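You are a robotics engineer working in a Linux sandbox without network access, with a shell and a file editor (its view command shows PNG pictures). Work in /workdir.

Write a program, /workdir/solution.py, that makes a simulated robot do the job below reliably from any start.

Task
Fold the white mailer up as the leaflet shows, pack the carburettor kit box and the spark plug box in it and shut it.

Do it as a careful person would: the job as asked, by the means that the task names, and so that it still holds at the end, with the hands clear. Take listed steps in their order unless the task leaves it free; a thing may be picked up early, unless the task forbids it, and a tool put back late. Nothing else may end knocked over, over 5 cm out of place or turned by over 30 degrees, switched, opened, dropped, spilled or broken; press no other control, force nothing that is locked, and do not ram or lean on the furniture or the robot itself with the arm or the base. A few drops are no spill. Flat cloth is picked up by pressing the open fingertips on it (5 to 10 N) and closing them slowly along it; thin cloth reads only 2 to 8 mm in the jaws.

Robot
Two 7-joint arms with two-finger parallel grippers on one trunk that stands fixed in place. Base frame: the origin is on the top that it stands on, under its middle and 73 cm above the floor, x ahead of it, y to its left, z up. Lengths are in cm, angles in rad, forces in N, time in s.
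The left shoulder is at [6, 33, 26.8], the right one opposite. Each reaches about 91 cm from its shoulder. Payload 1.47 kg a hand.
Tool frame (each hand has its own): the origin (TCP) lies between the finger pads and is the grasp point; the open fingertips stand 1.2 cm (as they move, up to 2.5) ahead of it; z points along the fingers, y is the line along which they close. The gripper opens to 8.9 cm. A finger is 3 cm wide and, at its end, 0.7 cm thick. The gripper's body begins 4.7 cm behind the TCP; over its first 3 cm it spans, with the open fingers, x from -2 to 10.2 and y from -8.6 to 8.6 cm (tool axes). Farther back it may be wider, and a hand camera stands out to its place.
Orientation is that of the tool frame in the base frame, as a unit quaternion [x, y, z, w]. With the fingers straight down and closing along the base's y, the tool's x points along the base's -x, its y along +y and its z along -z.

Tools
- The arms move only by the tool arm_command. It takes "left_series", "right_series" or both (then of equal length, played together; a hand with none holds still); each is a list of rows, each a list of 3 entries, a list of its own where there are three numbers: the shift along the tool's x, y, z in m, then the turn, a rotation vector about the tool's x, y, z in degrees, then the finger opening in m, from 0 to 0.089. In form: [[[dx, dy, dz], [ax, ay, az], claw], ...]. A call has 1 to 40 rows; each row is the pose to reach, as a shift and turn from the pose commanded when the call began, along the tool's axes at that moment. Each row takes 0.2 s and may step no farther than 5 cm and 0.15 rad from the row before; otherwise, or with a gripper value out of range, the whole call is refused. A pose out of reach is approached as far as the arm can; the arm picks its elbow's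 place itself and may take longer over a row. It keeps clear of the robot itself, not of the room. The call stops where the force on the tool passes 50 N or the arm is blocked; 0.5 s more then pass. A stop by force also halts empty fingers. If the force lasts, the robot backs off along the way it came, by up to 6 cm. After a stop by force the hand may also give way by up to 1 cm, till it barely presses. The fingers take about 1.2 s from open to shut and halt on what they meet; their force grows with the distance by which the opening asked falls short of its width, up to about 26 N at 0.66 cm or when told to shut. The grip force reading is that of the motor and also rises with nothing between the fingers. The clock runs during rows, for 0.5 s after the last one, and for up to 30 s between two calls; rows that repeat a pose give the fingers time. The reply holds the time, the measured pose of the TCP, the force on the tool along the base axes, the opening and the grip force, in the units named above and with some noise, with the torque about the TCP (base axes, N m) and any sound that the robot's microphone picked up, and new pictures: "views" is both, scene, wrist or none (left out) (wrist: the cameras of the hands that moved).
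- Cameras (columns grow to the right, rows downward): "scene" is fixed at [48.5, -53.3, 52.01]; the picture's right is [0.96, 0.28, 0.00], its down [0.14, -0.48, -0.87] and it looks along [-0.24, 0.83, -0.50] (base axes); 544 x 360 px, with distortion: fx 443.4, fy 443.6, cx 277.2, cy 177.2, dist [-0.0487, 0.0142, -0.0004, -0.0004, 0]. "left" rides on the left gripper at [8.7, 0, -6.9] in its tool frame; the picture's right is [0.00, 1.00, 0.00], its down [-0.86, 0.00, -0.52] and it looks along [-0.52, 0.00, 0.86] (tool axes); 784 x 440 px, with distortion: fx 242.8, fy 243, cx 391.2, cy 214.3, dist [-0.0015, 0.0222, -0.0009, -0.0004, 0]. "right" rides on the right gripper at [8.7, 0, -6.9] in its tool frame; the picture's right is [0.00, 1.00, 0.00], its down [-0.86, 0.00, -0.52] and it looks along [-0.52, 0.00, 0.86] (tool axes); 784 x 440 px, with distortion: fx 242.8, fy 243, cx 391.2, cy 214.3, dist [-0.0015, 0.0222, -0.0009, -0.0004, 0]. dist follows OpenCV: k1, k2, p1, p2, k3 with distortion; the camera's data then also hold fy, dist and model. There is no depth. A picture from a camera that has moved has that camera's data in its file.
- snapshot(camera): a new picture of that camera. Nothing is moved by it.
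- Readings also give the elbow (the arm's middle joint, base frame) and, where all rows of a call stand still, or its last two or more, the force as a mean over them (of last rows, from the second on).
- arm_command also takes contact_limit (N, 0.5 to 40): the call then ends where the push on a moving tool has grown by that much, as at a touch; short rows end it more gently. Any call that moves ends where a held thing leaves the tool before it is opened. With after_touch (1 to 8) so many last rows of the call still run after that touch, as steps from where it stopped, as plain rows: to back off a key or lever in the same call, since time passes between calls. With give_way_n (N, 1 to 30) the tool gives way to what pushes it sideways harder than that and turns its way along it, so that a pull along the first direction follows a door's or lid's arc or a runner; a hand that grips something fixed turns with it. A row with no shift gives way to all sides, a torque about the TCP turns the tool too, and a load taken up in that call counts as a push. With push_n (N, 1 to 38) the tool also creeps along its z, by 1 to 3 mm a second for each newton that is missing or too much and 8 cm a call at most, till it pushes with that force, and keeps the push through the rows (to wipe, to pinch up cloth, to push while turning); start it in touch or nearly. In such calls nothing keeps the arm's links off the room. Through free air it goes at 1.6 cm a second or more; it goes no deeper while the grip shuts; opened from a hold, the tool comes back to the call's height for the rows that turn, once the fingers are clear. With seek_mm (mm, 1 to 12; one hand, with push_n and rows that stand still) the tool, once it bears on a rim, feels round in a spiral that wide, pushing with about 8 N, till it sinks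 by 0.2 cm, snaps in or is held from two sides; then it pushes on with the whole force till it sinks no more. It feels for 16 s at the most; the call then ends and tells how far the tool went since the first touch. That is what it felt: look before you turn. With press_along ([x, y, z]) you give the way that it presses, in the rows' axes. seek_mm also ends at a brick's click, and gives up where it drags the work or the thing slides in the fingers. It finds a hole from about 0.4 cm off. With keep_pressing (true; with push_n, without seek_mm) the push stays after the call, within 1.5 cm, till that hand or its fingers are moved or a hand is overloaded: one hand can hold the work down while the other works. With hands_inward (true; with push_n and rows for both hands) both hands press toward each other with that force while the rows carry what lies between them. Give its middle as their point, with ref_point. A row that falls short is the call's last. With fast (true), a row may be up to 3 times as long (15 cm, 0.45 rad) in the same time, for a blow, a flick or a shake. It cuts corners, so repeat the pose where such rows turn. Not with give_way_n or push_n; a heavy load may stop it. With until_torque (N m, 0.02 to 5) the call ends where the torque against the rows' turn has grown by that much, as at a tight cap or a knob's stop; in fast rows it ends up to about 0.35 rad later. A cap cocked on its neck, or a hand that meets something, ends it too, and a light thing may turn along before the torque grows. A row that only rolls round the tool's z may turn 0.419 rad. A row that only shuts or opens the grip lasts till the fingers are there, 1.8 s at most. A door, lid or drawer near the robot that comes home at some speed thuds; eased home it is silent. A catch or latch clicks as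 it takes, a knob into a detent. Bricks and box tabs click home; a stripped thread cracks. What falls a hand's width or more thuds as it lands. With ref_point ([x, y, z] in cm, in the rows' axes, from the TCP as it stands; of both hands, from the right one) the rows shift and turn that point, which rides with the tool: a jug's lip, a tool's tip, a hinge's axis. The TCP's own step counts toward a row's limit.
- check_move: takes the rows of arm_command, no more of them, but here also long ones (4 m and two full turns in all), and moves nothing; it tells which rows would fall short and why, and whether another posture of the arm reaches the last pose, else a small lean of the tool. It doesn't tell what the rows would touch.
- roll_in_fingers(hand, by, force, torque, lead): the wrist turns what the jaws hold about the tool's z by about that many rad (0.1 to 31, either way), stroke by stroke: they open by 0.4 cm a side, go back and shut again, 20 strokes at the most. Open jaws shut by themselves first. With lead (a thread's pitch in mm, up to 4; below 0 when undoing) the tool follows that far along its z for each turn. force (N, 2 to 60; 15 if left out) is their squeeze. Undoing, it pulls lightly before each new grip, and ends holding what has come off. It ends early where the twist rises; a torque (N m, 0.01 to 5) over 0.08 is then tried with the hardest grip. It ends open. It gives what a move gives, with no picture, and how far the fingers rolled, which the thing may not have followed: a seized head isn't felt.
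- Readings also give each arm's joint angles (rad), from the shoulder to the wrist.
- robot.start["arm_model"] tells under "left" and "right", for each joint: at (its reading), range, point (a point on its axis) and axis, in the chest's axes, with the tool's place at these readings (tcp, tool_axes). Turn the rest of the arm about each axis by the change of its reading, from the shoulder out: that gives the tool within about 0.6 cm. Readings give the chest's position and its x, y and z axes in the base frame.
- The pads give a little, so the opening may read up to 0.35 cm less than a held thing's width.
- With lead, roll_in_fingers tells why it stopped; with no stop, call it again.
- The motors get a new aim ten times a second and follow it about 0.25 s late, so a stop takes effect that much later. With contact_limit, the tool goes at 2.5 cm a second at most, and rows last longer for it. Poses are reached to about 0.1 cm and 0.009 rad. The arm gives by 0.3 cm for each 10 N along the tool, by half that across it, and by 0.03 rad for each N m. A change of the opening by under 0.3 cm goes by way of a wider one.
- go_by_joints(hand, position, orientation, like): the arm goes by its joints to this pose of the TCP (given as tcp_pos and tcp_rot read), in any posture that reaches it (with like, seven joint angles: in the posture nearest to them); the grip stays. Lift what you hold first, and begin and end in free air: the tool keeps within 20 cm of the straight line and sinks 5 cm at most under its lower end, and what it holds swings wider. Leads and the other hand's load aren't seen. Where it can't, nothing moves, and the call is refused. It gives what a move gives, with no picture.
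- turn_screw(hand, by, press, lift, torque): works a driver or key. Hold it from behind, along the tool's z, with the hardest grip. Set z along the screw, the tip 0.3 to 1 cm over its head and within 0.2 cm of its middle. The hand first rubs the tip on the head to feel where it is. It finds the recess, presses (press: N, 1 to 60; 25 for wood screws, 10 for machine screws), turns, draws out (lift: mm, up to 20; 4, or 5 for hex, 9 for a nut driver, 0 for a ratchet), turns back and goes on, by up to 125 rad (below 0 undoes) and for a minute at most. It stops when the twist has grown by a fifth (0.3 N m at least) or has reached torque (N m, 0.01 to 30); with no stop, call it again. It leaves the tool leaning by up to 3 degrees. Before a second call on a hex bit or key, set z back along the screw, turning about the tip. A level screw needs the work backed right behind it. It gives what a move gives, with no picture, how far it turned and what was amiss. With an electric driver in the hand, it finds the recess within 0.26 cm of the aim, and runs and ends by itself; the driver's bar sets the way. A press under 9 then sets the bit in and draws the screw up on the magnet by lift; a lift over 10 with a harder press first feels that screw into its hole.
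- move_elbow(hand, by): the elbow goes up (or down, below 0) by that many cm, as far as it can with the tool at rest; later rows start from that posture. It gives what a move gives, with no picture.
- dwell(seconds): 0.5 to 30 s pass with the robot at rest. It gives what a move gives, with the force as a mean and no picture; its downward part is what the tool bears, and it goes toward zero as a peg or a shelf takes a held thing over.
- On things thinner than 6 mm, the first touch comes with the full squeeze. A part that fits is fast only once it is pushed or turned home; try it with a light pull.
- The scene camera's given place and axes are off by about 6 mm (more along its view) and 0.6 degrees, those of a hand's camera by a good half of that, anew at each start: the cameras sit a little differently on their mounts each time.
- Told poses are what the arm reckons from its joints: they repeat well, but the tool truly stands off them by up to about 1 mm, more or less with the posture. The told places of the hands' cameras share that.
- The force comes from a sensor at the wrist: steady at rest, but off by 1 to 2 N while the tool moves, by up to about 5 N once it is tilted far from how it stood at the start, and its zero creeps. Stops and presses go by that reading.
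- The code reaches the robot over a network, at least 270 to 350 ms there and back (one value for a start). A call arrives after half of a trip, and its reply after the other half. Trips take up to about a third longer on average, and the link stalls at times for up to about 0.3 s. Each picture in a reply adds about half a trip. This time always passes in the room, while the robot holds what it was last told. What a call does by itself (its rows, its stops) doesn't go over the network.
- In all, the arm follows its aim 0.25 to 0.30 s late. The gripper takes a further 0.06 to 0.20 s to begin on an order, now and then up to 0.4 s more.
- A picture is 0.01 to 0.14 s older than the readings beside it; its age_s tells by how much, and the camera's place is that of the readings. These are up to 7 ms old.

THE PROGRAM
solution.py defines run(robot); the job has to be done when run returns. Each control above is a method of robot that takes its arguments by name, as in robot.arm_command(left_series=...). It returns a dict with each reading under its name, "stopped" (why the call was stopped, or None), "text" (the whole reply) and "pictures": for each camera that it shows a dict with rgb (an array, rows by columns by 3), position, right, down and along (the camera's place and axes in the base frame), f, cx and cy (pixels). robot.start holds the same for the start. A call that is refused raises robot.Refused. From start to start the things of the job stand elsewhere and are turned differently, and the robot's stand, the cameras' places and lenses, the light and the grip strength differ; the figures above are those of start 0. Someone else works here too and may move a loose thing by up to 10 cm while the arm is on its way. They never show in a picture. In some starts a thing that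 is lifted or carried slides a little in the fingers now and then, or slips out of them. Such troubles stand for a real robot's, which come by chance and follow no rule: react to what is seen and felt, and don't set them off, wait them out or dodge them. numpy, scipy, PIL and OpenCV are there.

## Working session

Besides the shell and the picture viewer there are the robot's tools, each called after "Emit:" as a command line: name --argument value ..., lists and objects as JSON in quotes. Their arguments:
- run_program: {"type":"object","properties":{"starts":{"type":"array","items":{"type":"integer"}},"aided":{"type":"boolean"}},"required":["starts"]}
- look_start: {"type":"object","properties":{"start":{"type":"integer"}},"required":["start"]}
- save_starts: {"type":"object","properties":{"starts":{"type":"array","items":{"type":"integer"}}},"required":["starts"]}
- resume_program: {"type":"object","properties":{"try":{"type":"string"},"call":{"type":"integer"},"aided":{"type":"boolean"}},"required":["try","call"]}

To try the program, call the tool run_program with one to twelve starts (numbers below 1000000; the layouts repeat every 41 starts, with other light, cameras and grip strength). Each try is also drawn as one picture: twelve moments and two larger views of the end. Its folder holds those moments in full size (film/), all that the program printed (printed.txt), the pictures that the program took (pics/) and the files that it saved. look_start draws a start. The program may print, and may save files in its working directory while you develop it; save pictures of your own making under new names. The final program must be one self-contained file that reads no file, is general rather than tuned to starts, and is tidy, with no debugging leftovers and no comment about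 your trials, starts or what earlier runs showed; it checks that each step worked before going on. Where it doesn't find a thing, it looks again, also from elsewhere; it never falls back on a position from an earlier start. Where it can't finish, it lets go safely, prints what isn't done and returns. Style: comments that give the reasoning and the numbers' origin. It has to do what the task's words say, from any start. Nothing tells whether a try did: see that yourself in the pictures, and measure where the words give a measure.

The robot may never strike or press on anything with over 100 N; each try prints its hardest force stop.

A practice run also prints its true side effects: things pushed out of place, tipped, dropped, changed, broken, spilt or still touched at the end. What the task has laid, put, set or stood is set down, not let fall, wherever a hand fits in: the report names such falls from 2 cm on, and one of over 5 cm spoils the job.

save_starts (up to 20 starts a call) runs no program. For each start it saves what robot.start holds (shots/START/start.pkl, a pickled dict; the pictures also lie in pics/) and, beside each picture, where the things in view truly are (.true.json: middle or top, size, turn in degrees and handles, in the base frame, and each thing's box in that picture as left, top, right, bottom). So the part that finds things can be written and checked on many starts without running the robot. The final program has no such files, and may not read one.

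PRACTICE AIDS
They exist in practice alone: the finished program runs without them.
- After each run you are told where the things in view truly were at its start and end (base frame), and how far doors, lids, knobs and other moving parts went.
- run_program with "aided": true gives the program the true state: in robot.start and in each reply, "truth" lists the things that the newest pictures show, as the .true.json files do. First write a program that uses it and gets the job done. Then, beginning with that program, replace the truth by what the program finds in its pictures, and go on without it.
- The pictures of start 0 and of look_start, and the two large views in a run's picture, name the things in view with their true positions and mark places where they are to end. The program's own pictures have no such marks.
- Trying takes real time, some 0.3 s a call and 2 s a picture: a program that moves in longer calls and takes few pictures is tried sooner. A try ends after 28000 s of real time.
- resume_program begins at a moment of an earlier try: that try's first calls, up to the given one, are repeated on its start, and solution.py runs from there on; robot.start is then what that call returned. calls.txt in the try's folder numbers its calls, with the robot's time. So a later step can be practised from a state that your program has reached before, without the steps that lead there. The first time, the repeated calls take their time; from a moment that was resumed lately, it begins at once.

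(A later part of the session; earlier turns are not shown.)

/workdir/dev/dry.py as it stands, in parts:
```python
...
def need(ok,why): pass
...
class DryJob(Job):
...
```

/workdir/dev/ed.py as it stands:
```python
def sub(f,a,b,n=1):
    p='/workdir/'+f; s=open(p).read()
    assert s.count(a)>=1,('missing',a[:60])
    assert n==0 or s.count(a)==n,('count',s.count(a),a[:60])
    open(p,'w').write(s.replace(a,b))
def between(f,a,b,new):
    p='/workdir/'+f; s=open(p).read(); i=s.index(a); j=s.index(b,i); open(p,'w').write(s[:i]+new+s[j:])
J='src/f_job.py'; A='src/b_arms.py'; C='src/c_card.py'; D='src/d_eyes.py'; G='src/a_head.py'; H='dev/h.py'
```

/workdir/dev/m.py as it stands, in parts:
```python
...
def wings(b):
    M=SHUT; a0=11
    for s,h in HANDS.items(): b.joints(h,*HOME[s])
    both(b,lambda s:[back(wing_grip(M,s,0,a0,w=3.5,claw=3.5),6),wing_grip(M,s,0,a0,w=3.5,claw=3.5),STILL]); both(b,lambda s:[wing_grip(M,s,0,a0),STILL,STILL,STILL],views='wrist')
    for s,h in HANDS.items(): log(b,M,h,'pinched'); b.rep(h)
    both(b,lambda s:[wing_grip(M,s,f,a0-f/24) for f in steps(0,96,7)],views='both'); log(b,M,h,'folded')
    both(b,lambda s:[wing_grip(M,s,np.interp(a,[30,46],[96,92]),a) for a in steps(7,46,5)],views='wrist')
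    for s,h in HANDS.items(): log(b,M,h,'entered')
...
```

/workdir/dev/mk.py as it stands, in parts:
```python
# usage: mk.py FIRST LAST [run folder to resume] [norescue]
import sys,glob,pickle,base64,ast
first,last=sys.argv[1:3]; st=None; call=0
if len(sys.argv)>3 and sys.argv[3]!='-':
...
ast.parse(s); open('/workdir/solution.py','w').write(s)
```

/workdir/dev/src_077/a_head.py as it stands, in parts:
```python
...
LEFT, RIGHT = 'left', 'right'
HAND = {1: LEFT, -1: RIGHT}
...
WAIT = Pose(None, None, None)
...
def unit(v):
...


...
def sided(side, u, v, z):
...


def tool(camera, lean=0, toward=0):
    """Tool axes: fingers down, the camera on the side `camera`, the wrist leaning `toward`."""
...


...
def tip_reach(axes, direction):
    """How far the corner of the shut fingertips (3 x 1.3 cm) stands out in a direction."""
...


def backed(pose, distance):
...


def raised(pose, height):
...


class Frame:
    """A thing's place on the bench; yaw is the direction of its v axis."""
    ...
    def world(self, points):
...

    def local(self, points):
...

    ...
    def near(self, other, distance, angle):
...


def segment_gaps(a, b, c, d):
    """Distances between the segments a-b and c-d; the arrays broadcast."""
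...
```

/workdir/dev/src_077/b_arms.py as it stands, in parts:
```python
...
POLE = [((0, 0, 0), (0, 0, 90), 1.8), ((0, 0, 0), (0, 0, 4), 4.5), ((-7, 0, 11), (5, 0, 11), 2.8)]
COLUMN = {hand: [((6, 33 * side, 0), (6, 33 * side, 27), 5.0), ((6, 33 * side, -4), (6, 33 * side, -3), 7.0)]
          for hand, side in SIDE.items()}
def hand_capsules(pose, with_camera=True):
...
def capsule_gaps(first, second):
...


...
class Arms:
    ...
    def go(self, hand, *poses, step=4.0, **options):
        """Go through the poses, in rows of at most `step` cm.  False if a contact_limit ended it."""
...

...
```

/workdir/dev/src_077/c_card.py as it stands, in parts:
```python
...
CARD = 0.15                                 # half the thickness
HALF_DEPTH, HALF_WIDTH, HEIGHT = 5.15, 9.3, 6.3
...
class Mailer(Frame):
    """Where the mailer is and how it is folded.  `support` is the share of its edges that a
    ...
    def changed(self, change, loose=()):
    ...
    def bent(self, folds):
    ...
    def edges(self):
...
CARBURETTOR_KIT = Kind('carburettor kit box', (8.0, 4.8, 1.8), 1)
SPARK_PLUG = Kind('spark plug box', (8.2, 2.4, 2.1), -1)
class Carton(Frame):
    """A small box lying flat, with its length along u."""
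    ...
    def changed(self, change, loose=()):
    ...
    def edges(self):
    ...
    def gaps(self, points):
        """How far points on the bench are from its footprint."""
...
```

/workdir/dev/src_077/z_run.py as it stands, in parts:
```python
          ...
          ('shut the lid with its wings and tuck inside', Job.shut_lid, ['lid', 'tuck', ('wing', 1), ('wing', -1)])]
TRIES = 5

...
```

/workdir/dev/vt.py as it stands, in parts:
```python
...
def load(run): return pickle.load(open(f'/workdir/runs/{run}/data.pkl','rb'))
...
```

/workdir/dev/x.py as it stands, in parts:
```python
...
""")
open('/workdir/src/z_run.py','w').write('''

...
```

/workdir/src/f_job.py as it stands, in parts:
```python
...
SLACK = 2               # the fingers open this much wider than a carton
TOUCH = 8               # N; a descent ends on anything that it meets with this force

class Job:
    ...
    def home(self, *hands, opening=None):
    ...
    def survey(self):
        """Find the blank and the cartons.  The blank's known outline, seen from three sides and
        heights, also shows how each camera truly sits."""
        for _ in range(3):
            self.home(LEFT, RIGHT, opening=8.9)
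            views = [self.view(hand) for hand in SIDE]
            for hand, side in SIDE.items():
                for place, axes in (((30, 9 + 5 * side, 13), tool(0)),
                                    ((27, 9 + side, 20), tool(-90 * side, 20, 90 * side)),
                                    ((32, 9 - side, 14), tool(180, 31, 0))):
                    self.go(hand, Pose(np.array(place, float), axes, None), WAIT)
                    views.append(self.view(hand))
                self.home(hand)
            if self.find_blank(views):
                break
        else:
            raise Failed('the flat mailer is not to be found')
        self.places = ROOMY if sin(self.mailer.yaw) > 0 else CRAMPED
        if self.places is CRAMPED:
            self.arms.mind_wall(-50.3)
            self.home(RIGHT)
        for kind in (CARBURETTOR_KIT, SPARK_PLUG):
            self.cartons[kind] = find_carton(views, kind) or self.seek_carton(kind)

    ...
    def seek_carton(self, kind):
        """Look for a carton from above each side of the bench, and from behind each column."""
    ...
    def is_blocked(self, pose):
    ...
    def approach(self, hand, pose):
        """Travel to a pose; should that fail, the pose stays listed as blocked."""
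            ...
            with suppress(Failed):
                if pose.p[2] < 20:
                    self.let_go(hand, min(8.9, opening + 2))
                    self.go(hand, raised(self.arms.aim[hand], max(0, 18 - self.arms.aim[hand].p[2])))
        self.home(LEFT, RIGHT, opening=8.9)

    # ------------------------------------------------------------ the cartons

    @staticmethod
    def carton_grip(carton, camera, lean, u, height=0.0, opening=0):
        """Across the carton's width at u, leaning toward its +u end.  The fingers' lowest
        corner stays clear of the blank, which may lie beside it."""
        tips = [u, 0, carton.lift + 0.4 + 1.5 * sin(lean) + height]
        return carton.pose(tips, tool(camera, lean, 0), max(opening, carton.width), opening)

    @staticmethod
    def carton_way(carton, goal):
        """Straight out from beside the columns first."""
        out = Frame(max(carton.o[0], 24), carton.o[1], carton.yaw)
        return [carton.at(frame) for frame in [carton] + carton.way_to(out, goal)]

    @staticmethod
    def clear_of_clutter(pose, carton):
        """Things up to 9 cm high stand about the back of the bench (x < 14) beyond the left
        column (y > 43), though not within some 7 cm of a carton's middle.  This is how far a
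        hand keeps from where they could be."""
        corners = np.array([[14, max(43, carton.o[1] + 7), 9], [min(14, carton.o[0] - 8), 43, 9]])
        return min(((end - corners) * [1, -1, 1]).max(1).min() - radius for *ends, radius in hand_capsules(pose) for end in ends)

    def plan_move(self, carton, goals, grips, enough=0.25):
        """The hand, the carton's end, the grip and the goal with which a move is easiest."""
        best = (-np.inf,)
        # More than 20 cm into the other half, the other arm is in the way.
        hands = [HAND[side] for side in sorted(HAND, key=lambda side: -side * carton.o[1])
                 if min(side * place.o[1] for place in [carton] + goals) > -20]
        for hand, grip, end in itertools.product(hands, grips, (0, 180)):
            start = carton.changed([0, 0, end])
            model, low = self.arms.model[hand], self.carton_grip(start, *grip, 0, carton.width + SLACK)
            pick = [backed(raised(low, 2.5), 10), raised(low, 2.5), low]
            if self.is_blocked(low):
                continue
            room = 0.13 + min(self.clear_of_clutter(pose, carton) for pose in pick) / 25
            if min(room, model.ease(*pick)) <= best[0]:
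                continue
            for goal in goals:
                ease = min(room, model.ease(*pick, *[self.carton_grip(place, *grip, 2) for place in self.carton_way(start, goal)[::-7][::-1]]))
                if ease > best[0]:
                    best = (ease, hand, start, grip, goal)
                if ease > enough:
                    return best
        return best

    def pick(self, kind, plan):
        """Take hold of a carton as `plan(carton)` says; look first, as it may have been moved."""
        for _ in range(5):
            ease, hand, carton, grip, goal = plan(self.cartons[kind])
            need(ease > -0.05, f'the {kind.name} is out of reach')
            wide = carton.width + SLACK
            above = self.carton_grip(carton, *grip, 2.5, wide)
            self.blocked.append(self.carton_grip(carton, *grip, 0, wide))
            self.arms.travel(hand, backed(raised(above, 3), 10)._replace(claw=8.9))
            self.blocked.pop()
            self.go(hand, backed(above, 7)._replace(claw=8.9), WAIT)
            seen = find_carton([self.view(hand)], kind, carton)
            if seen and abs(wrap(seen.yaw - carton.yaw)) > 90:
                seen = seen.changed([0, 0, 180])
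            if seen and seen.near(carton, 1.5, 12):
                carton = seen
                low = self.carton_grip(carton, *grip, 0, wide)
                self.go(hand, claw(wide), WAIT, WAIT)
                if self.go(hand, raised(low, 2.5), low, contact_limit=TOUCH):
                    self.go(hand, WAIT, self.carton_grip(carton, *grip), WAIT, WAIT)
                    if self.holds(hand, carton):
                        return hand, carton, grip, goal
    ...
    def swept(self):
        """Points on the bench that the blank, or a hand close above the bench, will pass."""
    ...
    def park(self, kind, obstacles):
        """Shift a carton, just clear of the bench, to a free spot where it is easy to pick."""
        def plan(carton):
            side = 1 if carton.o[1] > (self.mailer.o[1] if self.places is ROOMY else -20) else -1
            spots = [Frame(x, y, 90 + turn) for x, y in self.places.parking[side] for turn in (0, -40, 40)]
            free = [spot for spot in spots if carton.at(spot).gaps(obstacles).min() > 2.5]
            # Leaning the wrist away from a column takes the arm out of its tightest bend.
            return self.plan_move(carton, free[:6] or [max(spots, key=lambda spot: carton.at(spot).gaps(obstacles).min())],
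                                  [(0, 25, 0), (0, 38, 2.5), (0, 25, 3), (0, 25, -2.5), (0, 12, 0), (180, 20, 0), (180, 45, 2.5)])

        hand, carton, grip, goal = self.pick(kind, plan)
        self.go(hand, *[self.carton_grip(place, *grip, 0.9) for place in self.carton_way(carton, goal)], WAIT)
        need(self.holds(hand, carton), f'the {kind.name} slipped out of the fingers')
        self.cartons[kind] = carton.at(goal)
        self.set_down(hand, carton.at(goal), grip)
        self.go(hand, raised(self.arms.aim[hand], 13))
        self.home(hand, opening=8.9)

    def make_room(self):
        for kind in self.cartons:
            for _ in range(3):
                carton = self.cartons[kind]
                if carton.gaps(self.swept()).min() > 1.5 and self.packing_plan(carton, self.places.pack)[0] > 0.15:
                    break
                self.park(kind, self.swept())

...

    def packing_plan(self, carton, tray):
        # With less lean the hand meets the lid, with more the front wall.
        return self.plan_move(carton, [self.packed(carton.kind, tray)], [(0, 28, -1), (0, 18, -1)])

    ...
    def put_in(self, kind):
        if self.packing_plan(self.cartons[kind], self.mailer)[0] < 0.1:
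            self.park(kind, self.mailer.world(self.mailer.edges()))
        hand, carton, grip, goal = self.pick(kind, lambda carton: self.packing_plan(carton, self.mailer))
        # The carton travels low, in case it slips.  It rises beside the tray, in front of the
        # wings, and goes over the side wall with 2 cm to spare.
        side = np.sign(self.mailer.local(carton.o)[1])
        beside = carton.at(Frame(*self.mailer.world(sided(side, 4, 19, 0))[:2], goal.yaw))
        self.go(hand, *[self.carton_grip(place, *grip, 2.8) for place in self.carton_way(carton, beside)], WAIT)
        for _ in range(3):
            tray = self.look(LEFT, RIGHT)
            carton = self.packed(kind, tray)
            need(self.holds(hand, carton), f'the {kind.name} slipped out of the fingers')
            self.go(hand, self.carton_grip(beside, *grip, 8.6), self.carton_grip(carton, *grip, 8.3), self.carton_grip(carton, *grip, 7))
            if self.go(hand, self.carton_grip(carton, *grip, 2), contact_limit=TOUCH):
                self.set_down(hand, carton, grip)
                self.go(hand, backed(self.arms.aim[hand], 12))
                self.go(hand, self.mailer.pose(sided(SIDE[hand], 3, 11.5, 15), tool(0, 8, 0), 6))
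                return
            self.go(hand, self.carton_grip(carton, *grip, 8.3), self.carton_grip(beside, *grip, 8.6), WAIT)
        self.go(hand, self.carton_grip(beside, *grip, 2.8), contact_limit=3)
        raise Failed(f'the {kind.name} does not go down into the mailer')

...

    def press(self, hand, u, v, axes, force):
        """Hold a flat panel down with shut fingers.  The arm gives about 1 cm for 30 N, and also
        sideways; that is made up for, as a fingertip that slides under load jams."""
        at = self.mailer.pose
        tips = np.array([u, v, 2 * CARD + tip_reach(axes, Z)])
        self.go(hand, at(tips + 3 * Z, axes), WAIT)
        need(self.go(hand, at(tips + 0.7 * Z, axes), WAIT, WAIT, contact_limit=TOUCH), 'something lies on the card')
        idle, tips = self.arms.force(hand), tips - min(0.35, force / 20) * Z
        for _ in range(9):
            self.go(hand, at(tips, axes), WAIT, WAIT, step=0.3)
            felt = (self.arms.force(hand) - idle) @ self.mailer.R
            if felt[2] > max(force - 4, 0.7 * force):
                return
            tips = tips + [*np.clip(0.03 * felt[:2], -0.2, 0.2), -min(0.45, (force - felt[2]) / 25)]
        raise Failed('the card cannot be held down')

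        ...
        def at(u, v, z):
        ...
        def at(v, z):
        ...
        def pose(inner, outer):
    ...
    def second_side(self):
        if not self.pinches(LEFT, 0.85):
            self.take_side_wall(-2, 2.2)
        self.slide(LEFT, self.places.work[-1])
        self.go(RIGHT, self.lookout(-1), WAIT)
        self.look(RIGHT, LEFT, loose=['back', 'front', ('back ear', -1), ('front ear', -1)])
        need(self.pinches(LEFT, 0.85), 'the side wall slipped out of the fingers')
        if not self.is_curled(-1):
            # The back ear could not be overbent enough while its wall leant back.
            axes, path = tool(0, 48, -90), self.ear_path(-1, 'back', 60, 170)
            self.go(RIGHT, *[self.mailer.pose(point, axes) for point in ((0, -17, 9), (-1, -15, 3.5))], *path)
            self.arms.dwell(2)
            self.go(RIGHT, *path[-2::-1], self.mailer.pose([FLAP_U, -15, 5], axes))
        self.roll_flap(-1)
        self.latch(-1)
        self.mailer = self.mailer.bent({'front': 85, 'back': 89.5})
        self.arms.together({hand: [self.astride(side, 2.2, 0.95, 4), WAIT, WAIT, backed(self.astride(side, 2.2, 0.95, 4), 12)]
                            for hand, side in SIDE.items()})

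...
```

```bash
cd /workdir; awk '{printf "%s:%s%s ", $1, int($2), substr($4,1,1)}' runs/078_start65/calls.txt | sed 's/.* 185:/185:/'; echo; ls runs/078_start65/pics | grep png | tr '\n' ' ' | sed 's/.png//g' | tail -c 330; echo; ls runs/078_start65/film; ls runs/078_start43/pics | grep png | tr '\n' ' '; awk '{printf "%s:%s%s ", $1, int($2), substr($4,1,1)}' runs/078_start43/calls.txt | sed 's/.* 18:/18:/'
```

```text
185:479a 186:481a 187:483a 188:484a 189:486a 190:488a 191:490a 192:492a 193:495a 194:496a 195:498a 196:500a 197:502a 198:503a 199:506a 200:507a 201:507s 202:508s 203:511g 204:514g 205:516g 206:517a 207:519a 208:519s 209:521a 210:526a 211:528a 212:532a 213:533s 214:533s 215:537a 216:540a 217:542a 218:544a 219:545a 220:547a 221:550a 222:550s 223:551s 224:554g 225:556g 226:559g 227:561a 228:562a 229:563s 230:565a 231:571a 232:573a 233:577a 234:577s 235:578s 236:588a 237:590a 238:591a 239:592g 240:594a 241:596g 242:598a 243:599s 244:599s 245:608g 246:609g 247:610s 248:610s 249:620g 250:621g 251:621s 252:622s 253:630g 254:631g 255:632s 256:632s 257:642g 258:643g 
_right 086_left 087_right 109_right 110_left 133_right 134_left 136_left 137_right 145_right 146_left 154_right 155_left 163_left 164_right 196_right 197_left 235_left 236_right 243_left 248_left 249_right 258_left 259_right 265_right 271_left 272_right 280_left 281_right 285_left 286_right 289_left 290_right 293_left 294_right 
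00_0s.png
01_33s.png
02_79s.png
03_107s.png
04_135s.png
05_189s.png
06_235s.png
07_294s.png
08_371s.png
09_464s.png
10_544s.png
11_644s.png
000_left.png 000_right.png 000_scene.png 006_left.png 007_right.png 009_left.png 012_left.png 014_left.png 018_right.png 021_right.png 023_right.png 029_left.png 040_left.png 046_left.png 047_right.png 051_left.png 052_right.png 056_left.png 057_right.png 061_left.png 062_right.png 18:37a 19:37s 20:41g 21:70g 22:72a 23:72s 24:74a 25:79a 26:81a 27:83a 28:85a 29:86g 30:88a 31:89g 32:89s 33:91g 34:95g 35:96g 36:96s 37:97s 38:128g 39:129g 40:129s 41:130s 42:161g 43:162g 44:162s 45:163s 46:194g 47:195g 48:195s 49:196s 50:227g 51:228g 
```

View /workdir/runs/078_start65/film.png

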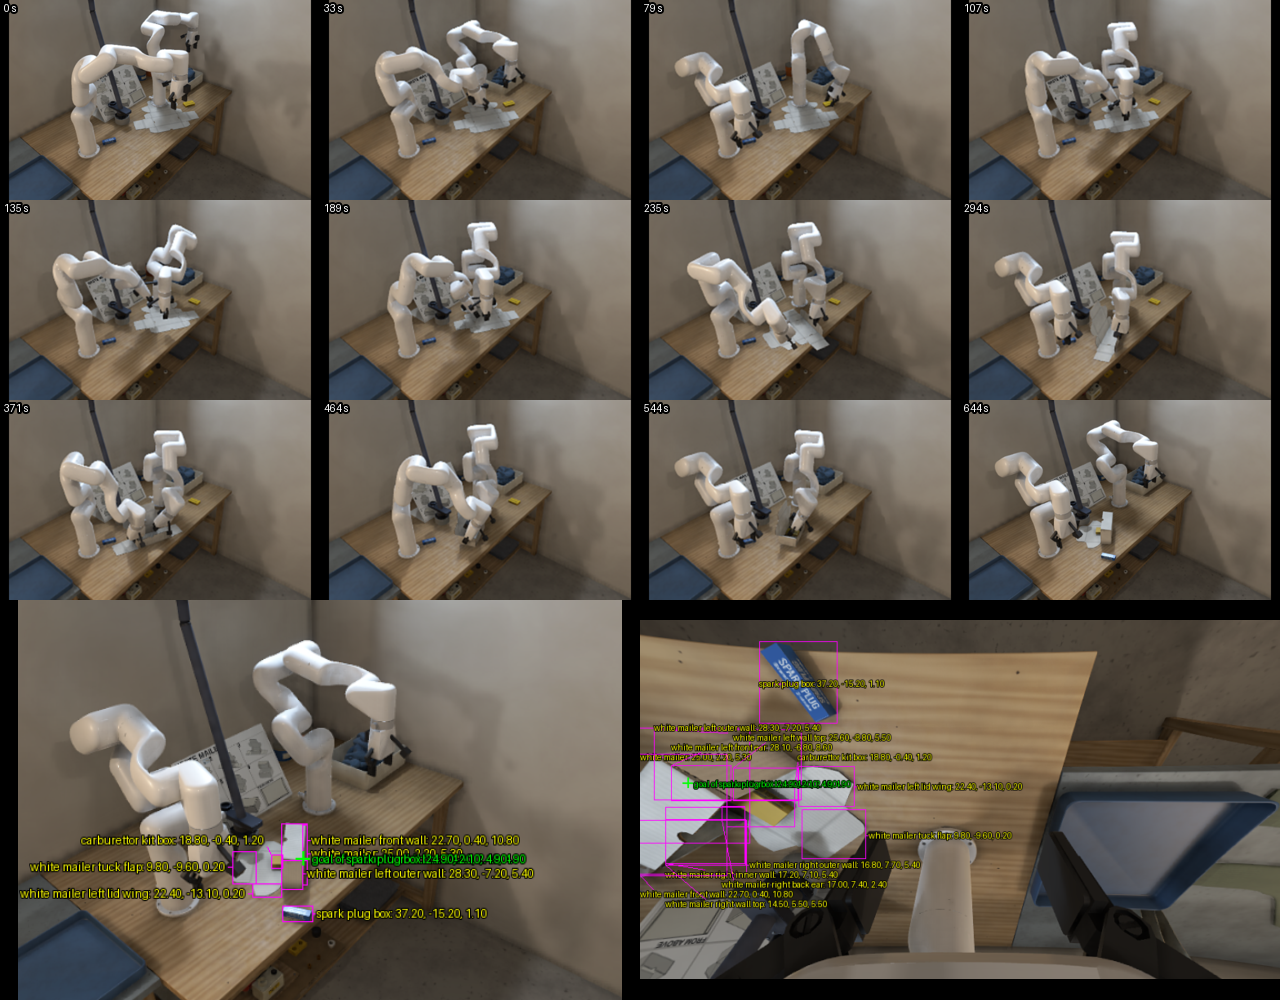

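```bash
cd /workdir; cat > dev/mont.py <<'E'
import sys
from PIL import Image,ImageDraw
W,H=588,330; files=sys.argv[2:]
out=Image.new('RGB',(W*3,H*((len(files)+2)//3)))
for i,f in enumerate(files):
    out.paste(Image.open(f'/workdir/runs/{sys.argv[1]}/pics/{f}.png').resize((W,H)),((i%3)*W,(i//3)*H)); ImageDraw.Draw(out).text(((i%3)*W+3,(i//3)*H+3),f,fill='yellow')
out.save('/workdir/dev/m.png')
E
python dev/mont.py 078_start65 258_left 259_right 265_right 271_left 272_right 281_right; for f in 258_left 259_right 265_right 271_left 272_right; do cat runs/078_start65/pics/$f.json | tr -d ' \n' | cut -c1-150; echo; done; cp dev/m.png dev/m65.png; python dev/mont.py 078_start43 029_left 040_left 046_left
```

```text
{"position":[33.8,16.41,22.69],"right":[0.378,-0.9258,0.0064],"down":[-0.7203,-0.2898,0.6302],"along":[-0.5816,-0.2428,-0.7765],"f":242.8,"cx":391.2,"

{"position":[42.35,-4.92,22.82],"right":[0.3792,-0.9253,-0.003],"down":[-0.7186,-0.2965,0.6291],"along":[-0.5829,-0.2363,-0.7774],"f":242.8,"cx":391.2

{"position":[16.69,-7.7,14.08],"right":[0.872,-0.4895,0.0019],"down":[-0.2559,-0.4524,0.8543],"along":[-0.4173,-0.7454,-0.5198],"f":242.8,"cx":391.2,"

{"position":[38.64,35.94,31.01],"right":[0.0035,-1.0,0.0024],"down":[-0.8569,-0.0017,0.5155],"along":[-0.5155,-0.0038,-0.8569],"f":242.8,"cx":391.2,"c

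{"position":[47.32,-11.04,8.08],"right":[0.3741,-0.9274,-0.0023],"down":[-0.4733,-0.193,0.8595],"along":[-0.7976,-0.3203,-0.5111],"f":242.8,"cx":391.2
```

View /workdir/dev/m65.png

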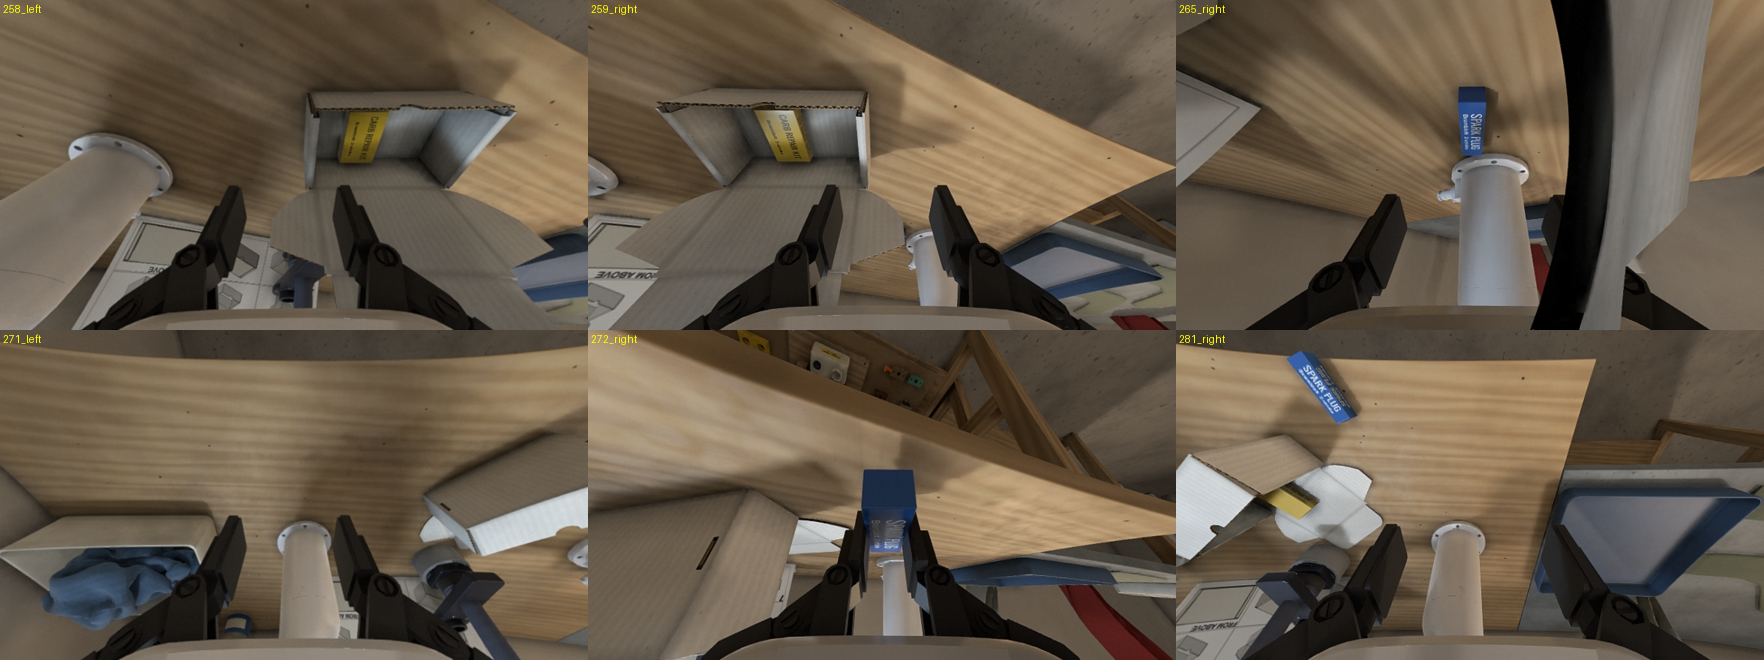

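View /workdir/dev/m.png

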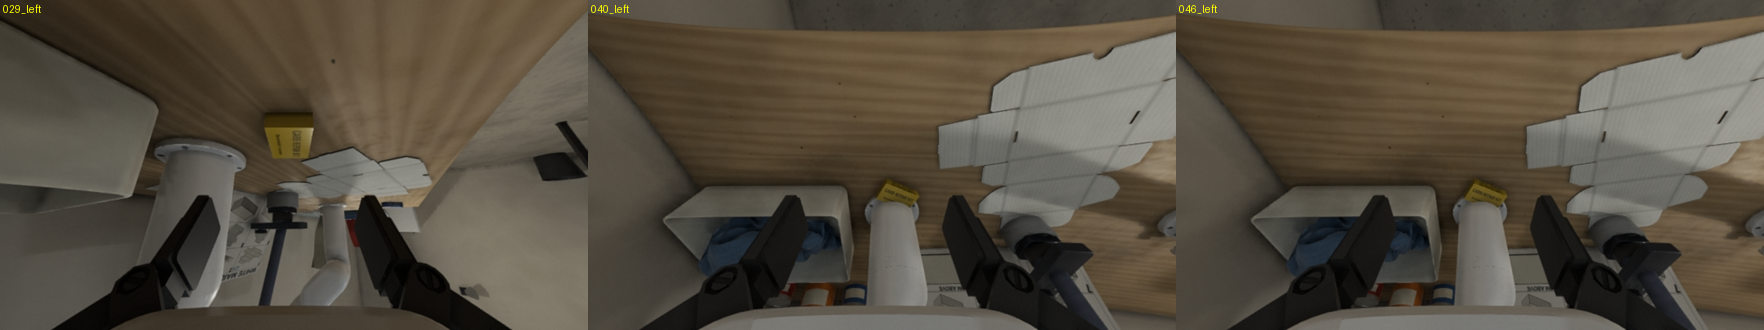

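```bash
cd /workdir; rm -rf dev/src_078; cp -r src dev/src_078; cd dev; python - <<'E'
from ed import *
sub(J,"""TOUCH = 8 ""","""TRAY = {'front': 85, 'back': 89.5, **dict.fromkeys(itertools.product(('outer', 'top', 'inner', 'front ear', 'back ear'), HAND), 90)}
TOUCH = 8 """)
between(J,"    def plan_move(self","    def pick(self",'''    @staticmethod
    def clear_of_tray(poses, tray):
        """How far a hand keeps from the mailer's standing parts; a brush on the lid tips it over."""
        points = [(point, point, 0) for point in tray.world(tray.edges()[::3]) if point[2] > 1]
        return min(capsule_gaps(hand_capsules(pose), points).min() for pose in poses) if points else np.inf

    def room(self, poses, carton, tray):
        """The margin, on the scale of `ease`, that a hand has near a carton."""
        return min(0.13 + min(self.clear_of_clutter(pose, carton) for pose in poses) / 25, self.clear_of_tray(poses, tray) / 10)

    def plan_move(self, carton, goals, grips, tray, enough=0.25):
        """The hand, the carton's end, the grip and the goal with which a move is easiest."""
        best = (-np.inf,)
        # More than 20 cm into the other half, the other arm is in the way.
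        hands = [HAND[side] for side in sorted(HAND, key=lambda side: -side * carton.o[1])
                 if min(side * place.o[1] for place in [carton] + goals) > -20]
        for hand, grip, end in itertools.product(hands, grips, (0, 180)):
            start = carton.changed([0, 0, end])
            model, low = self.arms.model[hand], self.carton_grip(start, *grip, 0, carton.width + SLACK)
            pick = [backed(raised(low, 5.5), 10)._replace(claw=8.9), raised(low, 2.5), low]
            if self.is_blocked(low):
                continue
            room = self.room(pick, carton, tray)
            if min(room, model.ease(*pick)) <= best[0]:
                continue
            for goal in goals:
                low_way = self.carton_way(start, self.beside(carton, tray) if goal.near(tray, HALF_WIDTH, 1) else goal)
                ease = min(room, self.clear_of_tray([self.carton_grip(place, *grip, 2) for place in low_way], tray) / 10,
                           model.ease(*pick, *[self.carton_grip(place, *grip, 2) for place in self.carton_way(start, goal)[::-7][::-1]]))
                if ease > best[0]:
                    best = (ease, hand, start, grip, goal)
                if ease > enough:
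                    return best
        return best

    def draw_out(self, carton):
        """Where the fingers cannot get round a carton, as by a column, shut fingertips on one of
        its corners draw it out."""
        hand = LEFT if carton.o[1] > 0 else RIGHT
        model, best = self.arms.model[hand], (-np.inf,)
        corners = carton.world(list(itertools.product(*[(size / 2 - 0.9, 0.9 - size / 2) for size in carton.kind.size[:2]], [0])))
        corner = max(corners, key=lambda point: segment_gaps(point, point, *np.array([COLUMN[hand][0][:2], POLE[0][:2]], float).swapaxes(0, 1)).min())
        away = 9 * unit(unit(corner - COLUMN[hand][0][0]) + 1.5 * X)
        for lean, toward, camera in itertools.product((25, 40), range(-90, 91, 30), (0, 90, 180, 270)):
            axes = tool(toward + camera, lean, toward)
            low = Frame(0, 0, 90).pose(corner + (carton.height + tip_reach(axes, Z)) * Z, axes)
            poses = [raised(backed(low, 8), 6), low, low._replace(p=low.p + away)]
            if self.room(poses, carton, self.mailer) > best[0] and not self.is_blocked(poses[0]):
                best = max(best, (min(self.room(poses, carton, self.mailer), model.ease(*poses)), *poses), key=lambda way: way[0])
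        need(best[0] > -0.15, f'the {carton.kind.name} is out of reach')
        _, high, low, _ = best
        self.approach(hand, high)
        self.press(hand, *self.mailer.local(corner)[:2], self.mailer.R.T @ low.R, 4, carton.height)
        drawn = self.arms.aim[hand]._replace(p=self.arms.aim[hand].p + away)
        self.go(hand, drawn, WAIT, raised(drawn, 12), step=0.8)
        self.home(hand, opening=8.9)

''')
sub(J,"""            ease, hand, carton, grip, goal = plan(self.cartons[kind])
            need(ease > -0.05, f'the {kind.name} is out of reach')
""","""            ease, *how = plan(self.cartons[kind])
            if ease < -0.05:
                self.draw_out(self.cartons[kind])
                self.cartons[kind] = self.seek_carton(kind)
                continue
            hand, carton, grip, goal = how
""")
sub(J,"(180, 20, 0), (180, 45, 2.5)])","(180, 20, 0), (180, 45, 2.5)], self.mailer)")
sub(J,"self.packing_plan(carton, self.places.pack)[0]","self.packing_plan(carton, self.mailer.at(self.places.pack, TRAY))[0]")
sub(J,"[(0, 28, -1), (0, 18, -1)])","[(0, 28, -1), (0, 18, -1)], tray)")
sub(J,"""    def packing_plan(self""",'''    @staticmethod
    def beside(carton, tray):
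        """Where a carton rises to go in: on its own side of the tray, in front of the wings."""
        return carton.at(Frame(*tray.world(sided(np.sign(tray.local(carton.o)[1]), 4, 19, 0))[:2], tray.yaw))

    def packing_plan(self''')
between(J,"        # The carton travels low, in case","        self.go(hand, *[self.carton_grip(place, *grip, 2.8)","""        # The carton travels low, in case it slips, and goes over the side wall with 2 cm to spare.
        beside = self.beside(carton, self.mailer)
""")
sub(J,"hand, carton, grip, goal = self.pick(kind, lambda","hand, carton, grip, _ = self.pick(kind, lambda")
sub(J,"def press(self, hand, u, v, axes, force):","def press(self, hand, u, v, axes, force, height=2 * CARD):")
sub(J,"tips = np.array([u, v, 2 * CARD + tip_reach(axes, Z)])","tips = np.array([u, v, height + tip_reach(axes, Z)])")
sub(J,"self.mailer = self.mailer.bent({'front': 85, 'back': 89.5})","self.mailer = self.mailer.bent(TRAY)")
sub('src/z_run.py',"TRIES = 5","TRIES = 7")
E
grep -n "def plan_move" -B14 ../src/f_job.py | head -30; grep -n "def pick" -A3 ../src/f_job.py; ls ../shots | tr '\n' ' '; ls ../shots/0 ../shots/0/pics; sed -n 1,27p dry.py | cut -c1-220; cat h.py | cut -c1-200 | tail -32
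```

```text
197-        hand keeps from where they could be."""
198-        corners = np.array([[14, max(43, carton.o[1] + 7), 9], [min(14, carton.o[0] - 8), 43, 9]])
199-        return min(((end - corners) * [1, -1, 1]).max(1).min() - radius for *ends, radius in hand_capsules(pose) for end in ends)
200-
201-    @staticmethod
202-    def clear_of_tray(poses, tray):
203-        """How far a hand keeps from the mailer's standing parts; a brush on the lid tips it over."""
204-        points = [(point, point, 0) for point in tray.world(tray.edges()[::3]) if point[2] > 1]
205-        return min(capsule_gaps(hand_capsules(pose), points).min() for pose in poses) if points else np.inf
206-
207-    def room(self, poses, carton, tray):
208-        """The margin, on the scale of `ease`, that a hand has near a carton."""
209-        return min(0.13 + min(self.clear_of_clutter(pose, carton) for pose in poses) / 25, self.clear_of_tray(poses, tray) / 10)
210-
211:    def plan_move(self, carton, goals, grips, tray, enough=0.25):
258:    def pick(self, kind, plan):
259-        """Take hold of a carton as `plan(carton)` says; look first, as it may have been moved."""
260-        for _ in range(5):
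261-            ease, *how = plan(self.cartons[kind])
0 1 10 11 12 13 14 15 16 17 18 19 2 20 21 22 23 24 25 26 27 28 29 3 30 31 32 33 34 35 36 37 38 39 4 40 5 6 7 8 9 ../shots/0:
pics
start.pkl

../shots/0/pics:
000_left.json
000_left.png
000_left.true.json
000_right.json
000_right.png
000_right.true.json
000_scene.json
000_scene.png
000_scene.true.json
# dry run: records every commanded pose with the mailer's state
import sys,pickle,glob
exec(''.join(open(f).read() for f in sorted(glob.glob('/workdir/src/[a-y]_*.py'))))
START=pickle.load(open('/workdir/shots/31/start.pkl','rb'))
class FR:
    start=START
    class Refused(Exception): pass
def need(ok,why): pass
REC=[]; JOB=[]
def who():
    fr=sys._getframe(2); ch=[]
    while fr and len(ch)<3:
        if fr.f_code.co_name not in('bj','playas','both','go','together','travel','<listcomp>','<module>','play','carry','slide','bend'): ch.append(fr.f_code.co_name)
        fr=fr.f_back
    return '<'.join(ch)
class DryArms(Arms):
    def together(s,ways,step=4.,**o):
        paths={h:s.cut(s.aim[h],p,4) for h,p in ways.items()}; n=max(map(len,paths.values())); w=who()
        for i in range(n):
            for h,p in paths.items(): s.aim[h]=p[min(i,len(p)-1)]
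            REC.append((w,tuple(paths),dict(s.aim),s.job.mailer))
        s.heard='click'; return True
    def by_joints(s,h,p): s.aim[h]=p._replace(claw=s.aim[h].claw); REC.append((who(),(h,),dict(s.aim),s.job.mailer)); return True
    def dwell(s,t): pass
    def force(s,h): return np.zeros(3)
class DryJob(Job):
    def __init__(s,M,cramped=False):
        t=T['base']; G=Mailer(*t['centre'][:2],t['yaw'],{**exp.folds,**{k:T[NAMES[k]]['now'] for k in loose if NAMES[k] in T}})
        if err or not j.mailer.near(G,.4,1.6) or any(abs(G.folds.get(k,0)-j.mailer.folds.get(k,0))>3.5 for k in loose if isinstance(k,str)): print('   RESCUED'); j.mailer=G; err=None
    if err: raise err
    return j.mailer
def dtogether(a,ways,*x,**k):
    ok=_together(a,ways,*x,**k)
    if not ok and not a.reading['stopped']: print('! SHORT',a.robot.n,list(ways))
    return ok
_withdraw=Job.withdraw
def dwithdraw(j): print('  withdraw at call',j.arms.robot.n); _withdraw(j)
Job.withdraw=dwithdraw
Job.view,Job.look,Arms.together=dview,dlook,dtogether
def pack_state(j): return dict(cramped=j.places is CRAMPED,err=j.errors,M=(*j.mailer.o[:2],j.mailer.yaw,j.mailer.folds),C={k.name:(*c.o[:2],c.yaw) for k,c in j.cartons.items()},aim={h:tuple(p) for h,p
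def run(robot):
    if STATE: S=pickle.loads(base64.b64decode(STATE)); robot.start.setdefault('arm_model',S['model'])
    j=Job(Spy(robot)); states={}
    if STATE:
        j.places=CRAMPED if S.get('cramped') else ROOMY; S.get('cramped') and j.arms.mind_wall(-50.3); j.errors=S['err']; j.mailer=Mailer(*S['M']); j.arms.aim={h:Pose(*p) for h,p in S['aim'].items()}
        j.cartons={k:Carton(*S['C'][k.name],k) for k in(CARBURETTOR_KIT,SPARK_PLUG)}
    try:
        names=[s[1].__name__ for s in STAGES]
        for _,stage,loose in STAGES[names.index(FIRST):names.index(LAST)+1]:
            name=stage.__name__
            if j.mailer: states[name]=pickle.loads(pickle.dumps(pack_state(j)))
            print('==',name,j.arms.robot.n,j.arms.reading['t'],file=j.arms.robot.log)
            if not attempt(j,stage,loose): print('FAILED in',name,j.arms.robot.n); return
            if name=='survey':
                report(j,name); T=j.arms.robot.T
                for k,c in j.cartons.items():
                    if k.name in T and np.abs(c.o[:2]-T[k.name]['centre'][:2]).max()>.7: print('carton off',k.name,c.o[:2]-T[k.name]['centre'][:2])
        print('ALL DONE',j.arms.reading['t'])
    finally: pickle.dump(states,open('states.pkl','wb')); pickle.dump(DATA,open('data.pkl','wb'))
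```

```bash
cd /workdir/dev; cat > plan41.py <<'E'
import sys,json,glob,time
from multiprocessing import Pool
exec(open('/workdir/dev/dry.py').read().split("if __name__")[0])
def one(n):
    T={}
    for f in glob.glob(f'/workdir/shots/{n}/pics/*.true.json'):
        d=json.load(open(f)); d=d if isinstance(d,list) else d.get('things',d)
        for t in d: T[t['name']]=t
    m=T['white mailer']; j=DryJob(Mailer(*m['centre'][:2],m['yaw'],{})); j.home(LEFT,RIGHT,opening=8.9); out=f'{n}:'
    tray=j.mailer.at(j.places.pack,TRAY)
    for kind in (CARBURETTOR_KIT,SPARK_PLUG):
        if kind.name not in T: out+=' ?'; continue
        t=T[kind.name]; c=Carton(*t['centre'][:2],t['yaw']+90,kind); j.cartons[kind]=c
        free=c.gaps(j.swept()).min()>1.5
        t0=time.time(); new=j.packing_plan(c,tray); t0=time.time()-t0; old=j.packing_plan(c,Mailer(*tray.o[:2],tray.yaw,{}))
        out+=f' | {kind.name[0]} ({c.o[0]:.0f},{c.o[1]:.0f}) {"free" if free else "SWEPT"} {old[0]:.2f}>{new[0]:.2f}'
        if not free or new[0]<=.15:
            def pick(kind,plan):
                e,h,c,g,goal=plan(j.cartons[kind]); pick.s=f' park {e:.2f} {h[0]}->{goal.o[1]:.0f}'; return h,c,g,goal
            j.pick=pick; j.park(kind,j.swept()); out+=pick.s+f' then {j.packing_plan(j.cartons[kind],tray)[0]:.2f}'
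    return out
if __name__=='__main__':
    for o in Pool().map(one,range(41)): print(o)
E
nproc; time OMP_NUM_THREADS=1 timeout 400 python plan41.py; cd /workdir/dev; python mk.py survey raise_walls -
```

```text
2
0: | c (8,48) free 0.01>0.01 park 0.11 l->50 then 0.38 | s (33,-6) SWEPT 0.35>-0.06 park 0.32 r->-34 then 0.33
1: | c (23,39) free 0.13>0.13 park 0.19 l->38 then 0.39 | s (24,-28) SWEPT 0.14>0.04 park 0.33 r->-34 then 0.39
2: | c (21,33) SWEPT 0.11>0.11 park 0.27 l->38 then 0.39 | s (30,-39) free 0.49>0.47
3: | c (29,39) free 0.47>0.46 | s (19,-27) SWEPT 0.17>0.17 park 0.44 r->-34 then 0.39
4: | c (26,45) free 0.36>0.36 | s (20,-16) SWEPT 0.35>0.12 park 0.34 r->-34 then 0.39
5: | c (29,47) free 0.33>0.33 | s (16,-20) SWEPT 0.02>-0.04 park 0.16 r->-34 then 0.39
6: | c (17,30) SWEPT -0.20>-0.20 park 0.03 l->38 then 0.30 | s (22,-38) free 0.07>0.07 park 0.27 r->-34 then 0.39
7: | c (6,47) free 0.04>0.04 park 0.06 l->44 then 0.39 | s (27,-19) SWEPT 0.59>0.23 park 0.39 r->-34 then 0.39
8: | c (15,54) free 0.09>0.09 park 0.11 l->56 then 0.38 | s (27,-8) SWEPT 0.85>-0.06 park 0.39 r->-34 then 0.39
9: | c (25,39) free 0.12>0.12 park 0.29 l->38 then 0.39 | s (7,-18) SWEPT 0.20>-0.26 park 0.20 r->-34 then 0.39
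10: | c (21,-32) free 0.19>0.19 | s (23,43) SWEPT 0.33>0.33 park 0.36 l->56 then 0.36
11: | c (14,57) free 0.15>0.15 | s (15,-15) SWEPT 0.29>-0.26 park 0.28 r->-34 then 0.39
12: | c (25,33) SWEPT 0.35>0.35 park 0.34 l->38 then 0.39 | s (17,-29) SWEPT -0.25>-0.25 park 0.03 r->-34 then 0.34
13: | c (17,24) SWEPT 0.11>0.11 park 0.38 l->38 then 0.39 | s (11,-17) SWEPT 0.21>-0.14 park 0.25 r->-34 then 0.39
14: | c (5,50) free 0.06>0.06 park 0.07 l->50 then 0.38 | s (18,-10) SWEPT 0.50>-0.44 park 0.39 r->-34 then 0.39
15: | c (23,38) SWEPT 0.21>0.21 park 0.30 l->38 then 0.39 | s (20,-34) free 0.16>0.16
16: | c (22,46) free 0.33>0.33 | s (22,-26) SWEPT 0.28>0.28 park 0.26 r->-34 then 0.39
17: | c (31,38) free 0.54>0.46 | s (32,-24) SWEPT 0.28>0.43 park 0.27 r->-34 then 0.39
18: | c (23,40) SWEPT 0.08>0.08 park 0.27 l->44 then 0.39 ?
19: | c (19,30) SWEPT -0.04>-0.04 park 0.20 l->38 then 0.39 | s (21,-26) SWEPT 0.27>0.27 park 0.26 r->-34 then 0.39
20: | c (32,57) free 0.49>0.46 | s (6,-19) free 0.14>-0.16 park 0.39 r->-34 then 0.39
21: | c (23,40) free 0.27>0.27 | s (12,-22) SWEPT 0.01>-0.10 park 0.05 r->-34 then 0.39
22: | c (14,50) free 0.09>0.09 park 0.17 l->44 then 0.39 ?
23: | c (27,-2) SWEPT 0.94>-0.07 park 0.40 l->56 then 0.37 | s (6,66) free 0.21>0.21
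24: | c (25,45) SWEPT 0.25>0.25 park 0.32 l->50 then 0.38 | s (10,-20) free 0.14>-0.11 park 0.43 r->-34 then 0.39
25: | c (18,48) free 0.22>0.22 | s (23,-9) SWEPT 0.66>-0.19 park 0.39 r->-34 then 0.39
26: | c (16,46) SWEPT 0.10>0.10 park 0.11 l->50 then 0.38 | s (17,-21) SWEPT 0.06>-0.04 park 0.14 r->-34 then 0.39
27: | c (20,35) free 0.18>0.18 | s (16,-27) SWEPT -0.28>-0.28 park 0.01 r->-34 then 0.34
28: | c (24,30) SWEPT 0.09>0.09 park 0.28 l->38 then 0.39 | s (20,-22) SWEPT 0.33>0.02 park 0.31 r->-34 then 0.39
29: | c (29,37) free 0.33>0.33 | s (34,-21) SWEPT 0.75>0.42 park 0.39 r->-34 then 0.39
30: | c (4,54) free 0.03>0.03 park 0.08 l->56 then 0.37 | s (18,-15) SWEPT 0.27>-0.24 park 0.26 r->-34 then 0.39
31: | c (17,38) free -0.18>-0.18 park 0.02 l->38 then 0.30 | s (26,-34) free 0.17>0.17
32: | c (21,55) SWEPT 0.19>0.19 park 0.27 l->56 then 0.38 | s (15,-1) SWEPT 0.22>-0.42 park 0.16 r->-34 then 0.34
33: | c (20,54) free 0.08>0.08 park 0.12 l->50 then 0.38 | s (20,-19) SWEPT 0.31>-0.00 park 0.30 r->-34 then 0.39
34: | c (21,59) free 0.11>0.11 park 0.12 l->50 then 0.38 | s (12,-10) SWEPT 0.30>-0.29 park 0.29 r->-34 then 0.39
35: | c (18,49) free 0.08>0.08 park 0.11 l->38 then 0.39 | s (19,-28) SWEPT 0.05>0.05 park 0.28 r->-34 then 0.39
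36: | c (14,23) SWEPT 0.09>-0.00 park 0.40 l->38 then 0.39 | s (16,-26) SWEPT -0.20>-0.20 park -0.00 r->-34 then 0.39
37: | c (28,46) free 0.37>0.37 | s (12,-19) SWEPT 0.23>-0.10 park 0.43 r->-34 then 0.39
38: | c (13,-8) SWEPT 0.32>-0.19 park 0.37 l->56 then 0.37 | s (14,61) free 0.02>0.02 park 0.10 l->56 then 0.36
39: | c (35,35) free 0.61>0.46 | s (26,-22) SWEPT 0.36>0.01 park 0.35 r->-34 then 0.39
40: | c (19,33) SWEPT -0.18>-0.18 park 0.05 l->38 then 0.30 | s (18,-21) SWEPT 0.28>-0.09 park 0.27 r->-34 then 0.39
real	1m21.388s
user	2m30.127s
sys	0m0.298s
```

```bash
cd /workdir/dev; python - <<'E'
from ed import *
sub(J,"""            if ease < -0.05:
                self.draw_out(self.cartons[kind])
                self.cartons[kind] = self.seek_carton(kind)
                continue
""","""            need(ease > IN_REACH, f'the {kind.name} is out of reach')
""")
sub(J,"""        hand, carton, grip, goal = self.pick(kind, plan)
""","""        for _ in range(3):
            if plan(self.cartons[kind])[0] > IN_REACH:
                break
            self.draw_out(self.cartons[kind])
            self.cartons[kind] = self.seek_carton(kind)
        hand, carton, grip, goal = self.pick(kind, plan)
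""")
sub(J,"TOUCH = 8 ","IN_REACH = -0.05        # the least `ease` worth a try: the arm's model is good to some 0.6 cm\nTOUCH = 8 ")
sub(J,'''        """How far a hand keeps from the mailer's standing parts; a brush on the lid tips it over."""
        points = [(point, point, 0) for''','''        """How far a hand keeps from the mailer's standing parts; a brush on the lid tips it over."""
        points = [(point, point, 0.5) for''')
E
cp inject.py inject_old.py; cat > inject.py <<'E'

class Stop(BaseException): pass
_draw=Job.draw_out
def ddraw(j,c):
    print('draw',c.kind.name,np.round(c.o[:2],1),round(c.yaw),'true',j.arms.robot.T.get(c.kind.name,{}).get('centre'),'call',j.arms.robot.n); _draw(j,c)
    n=j.seek_carton(c.kind); print('  ->',np.round(n.o[:2],1),round(n.yaw),j.arms.robot.T.get(c.kind.name,{}).get('centre'))
Job.draw_out=ddraw
_mr=Job.make_room
def dmr(j):
    if abs(j.mailer.o[0]-26.8)>.5 or abs(j.mailer.o[1]-2.5)>.5:
        for k,c in list(j.cartons.items()):
            if np.hypot(c.o[0]-6,abs(c.o[1])-33)<14.5: j.draw_out(c)
    else: _mr(j)
    raise Stop
Job.make_room=dmr
_run=run
def run(robot):
    try: _run(robot)
    except Stop: print('stopped for test')
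E
python mk.py survey raise_walls - inject
```

```text
(no output)
```

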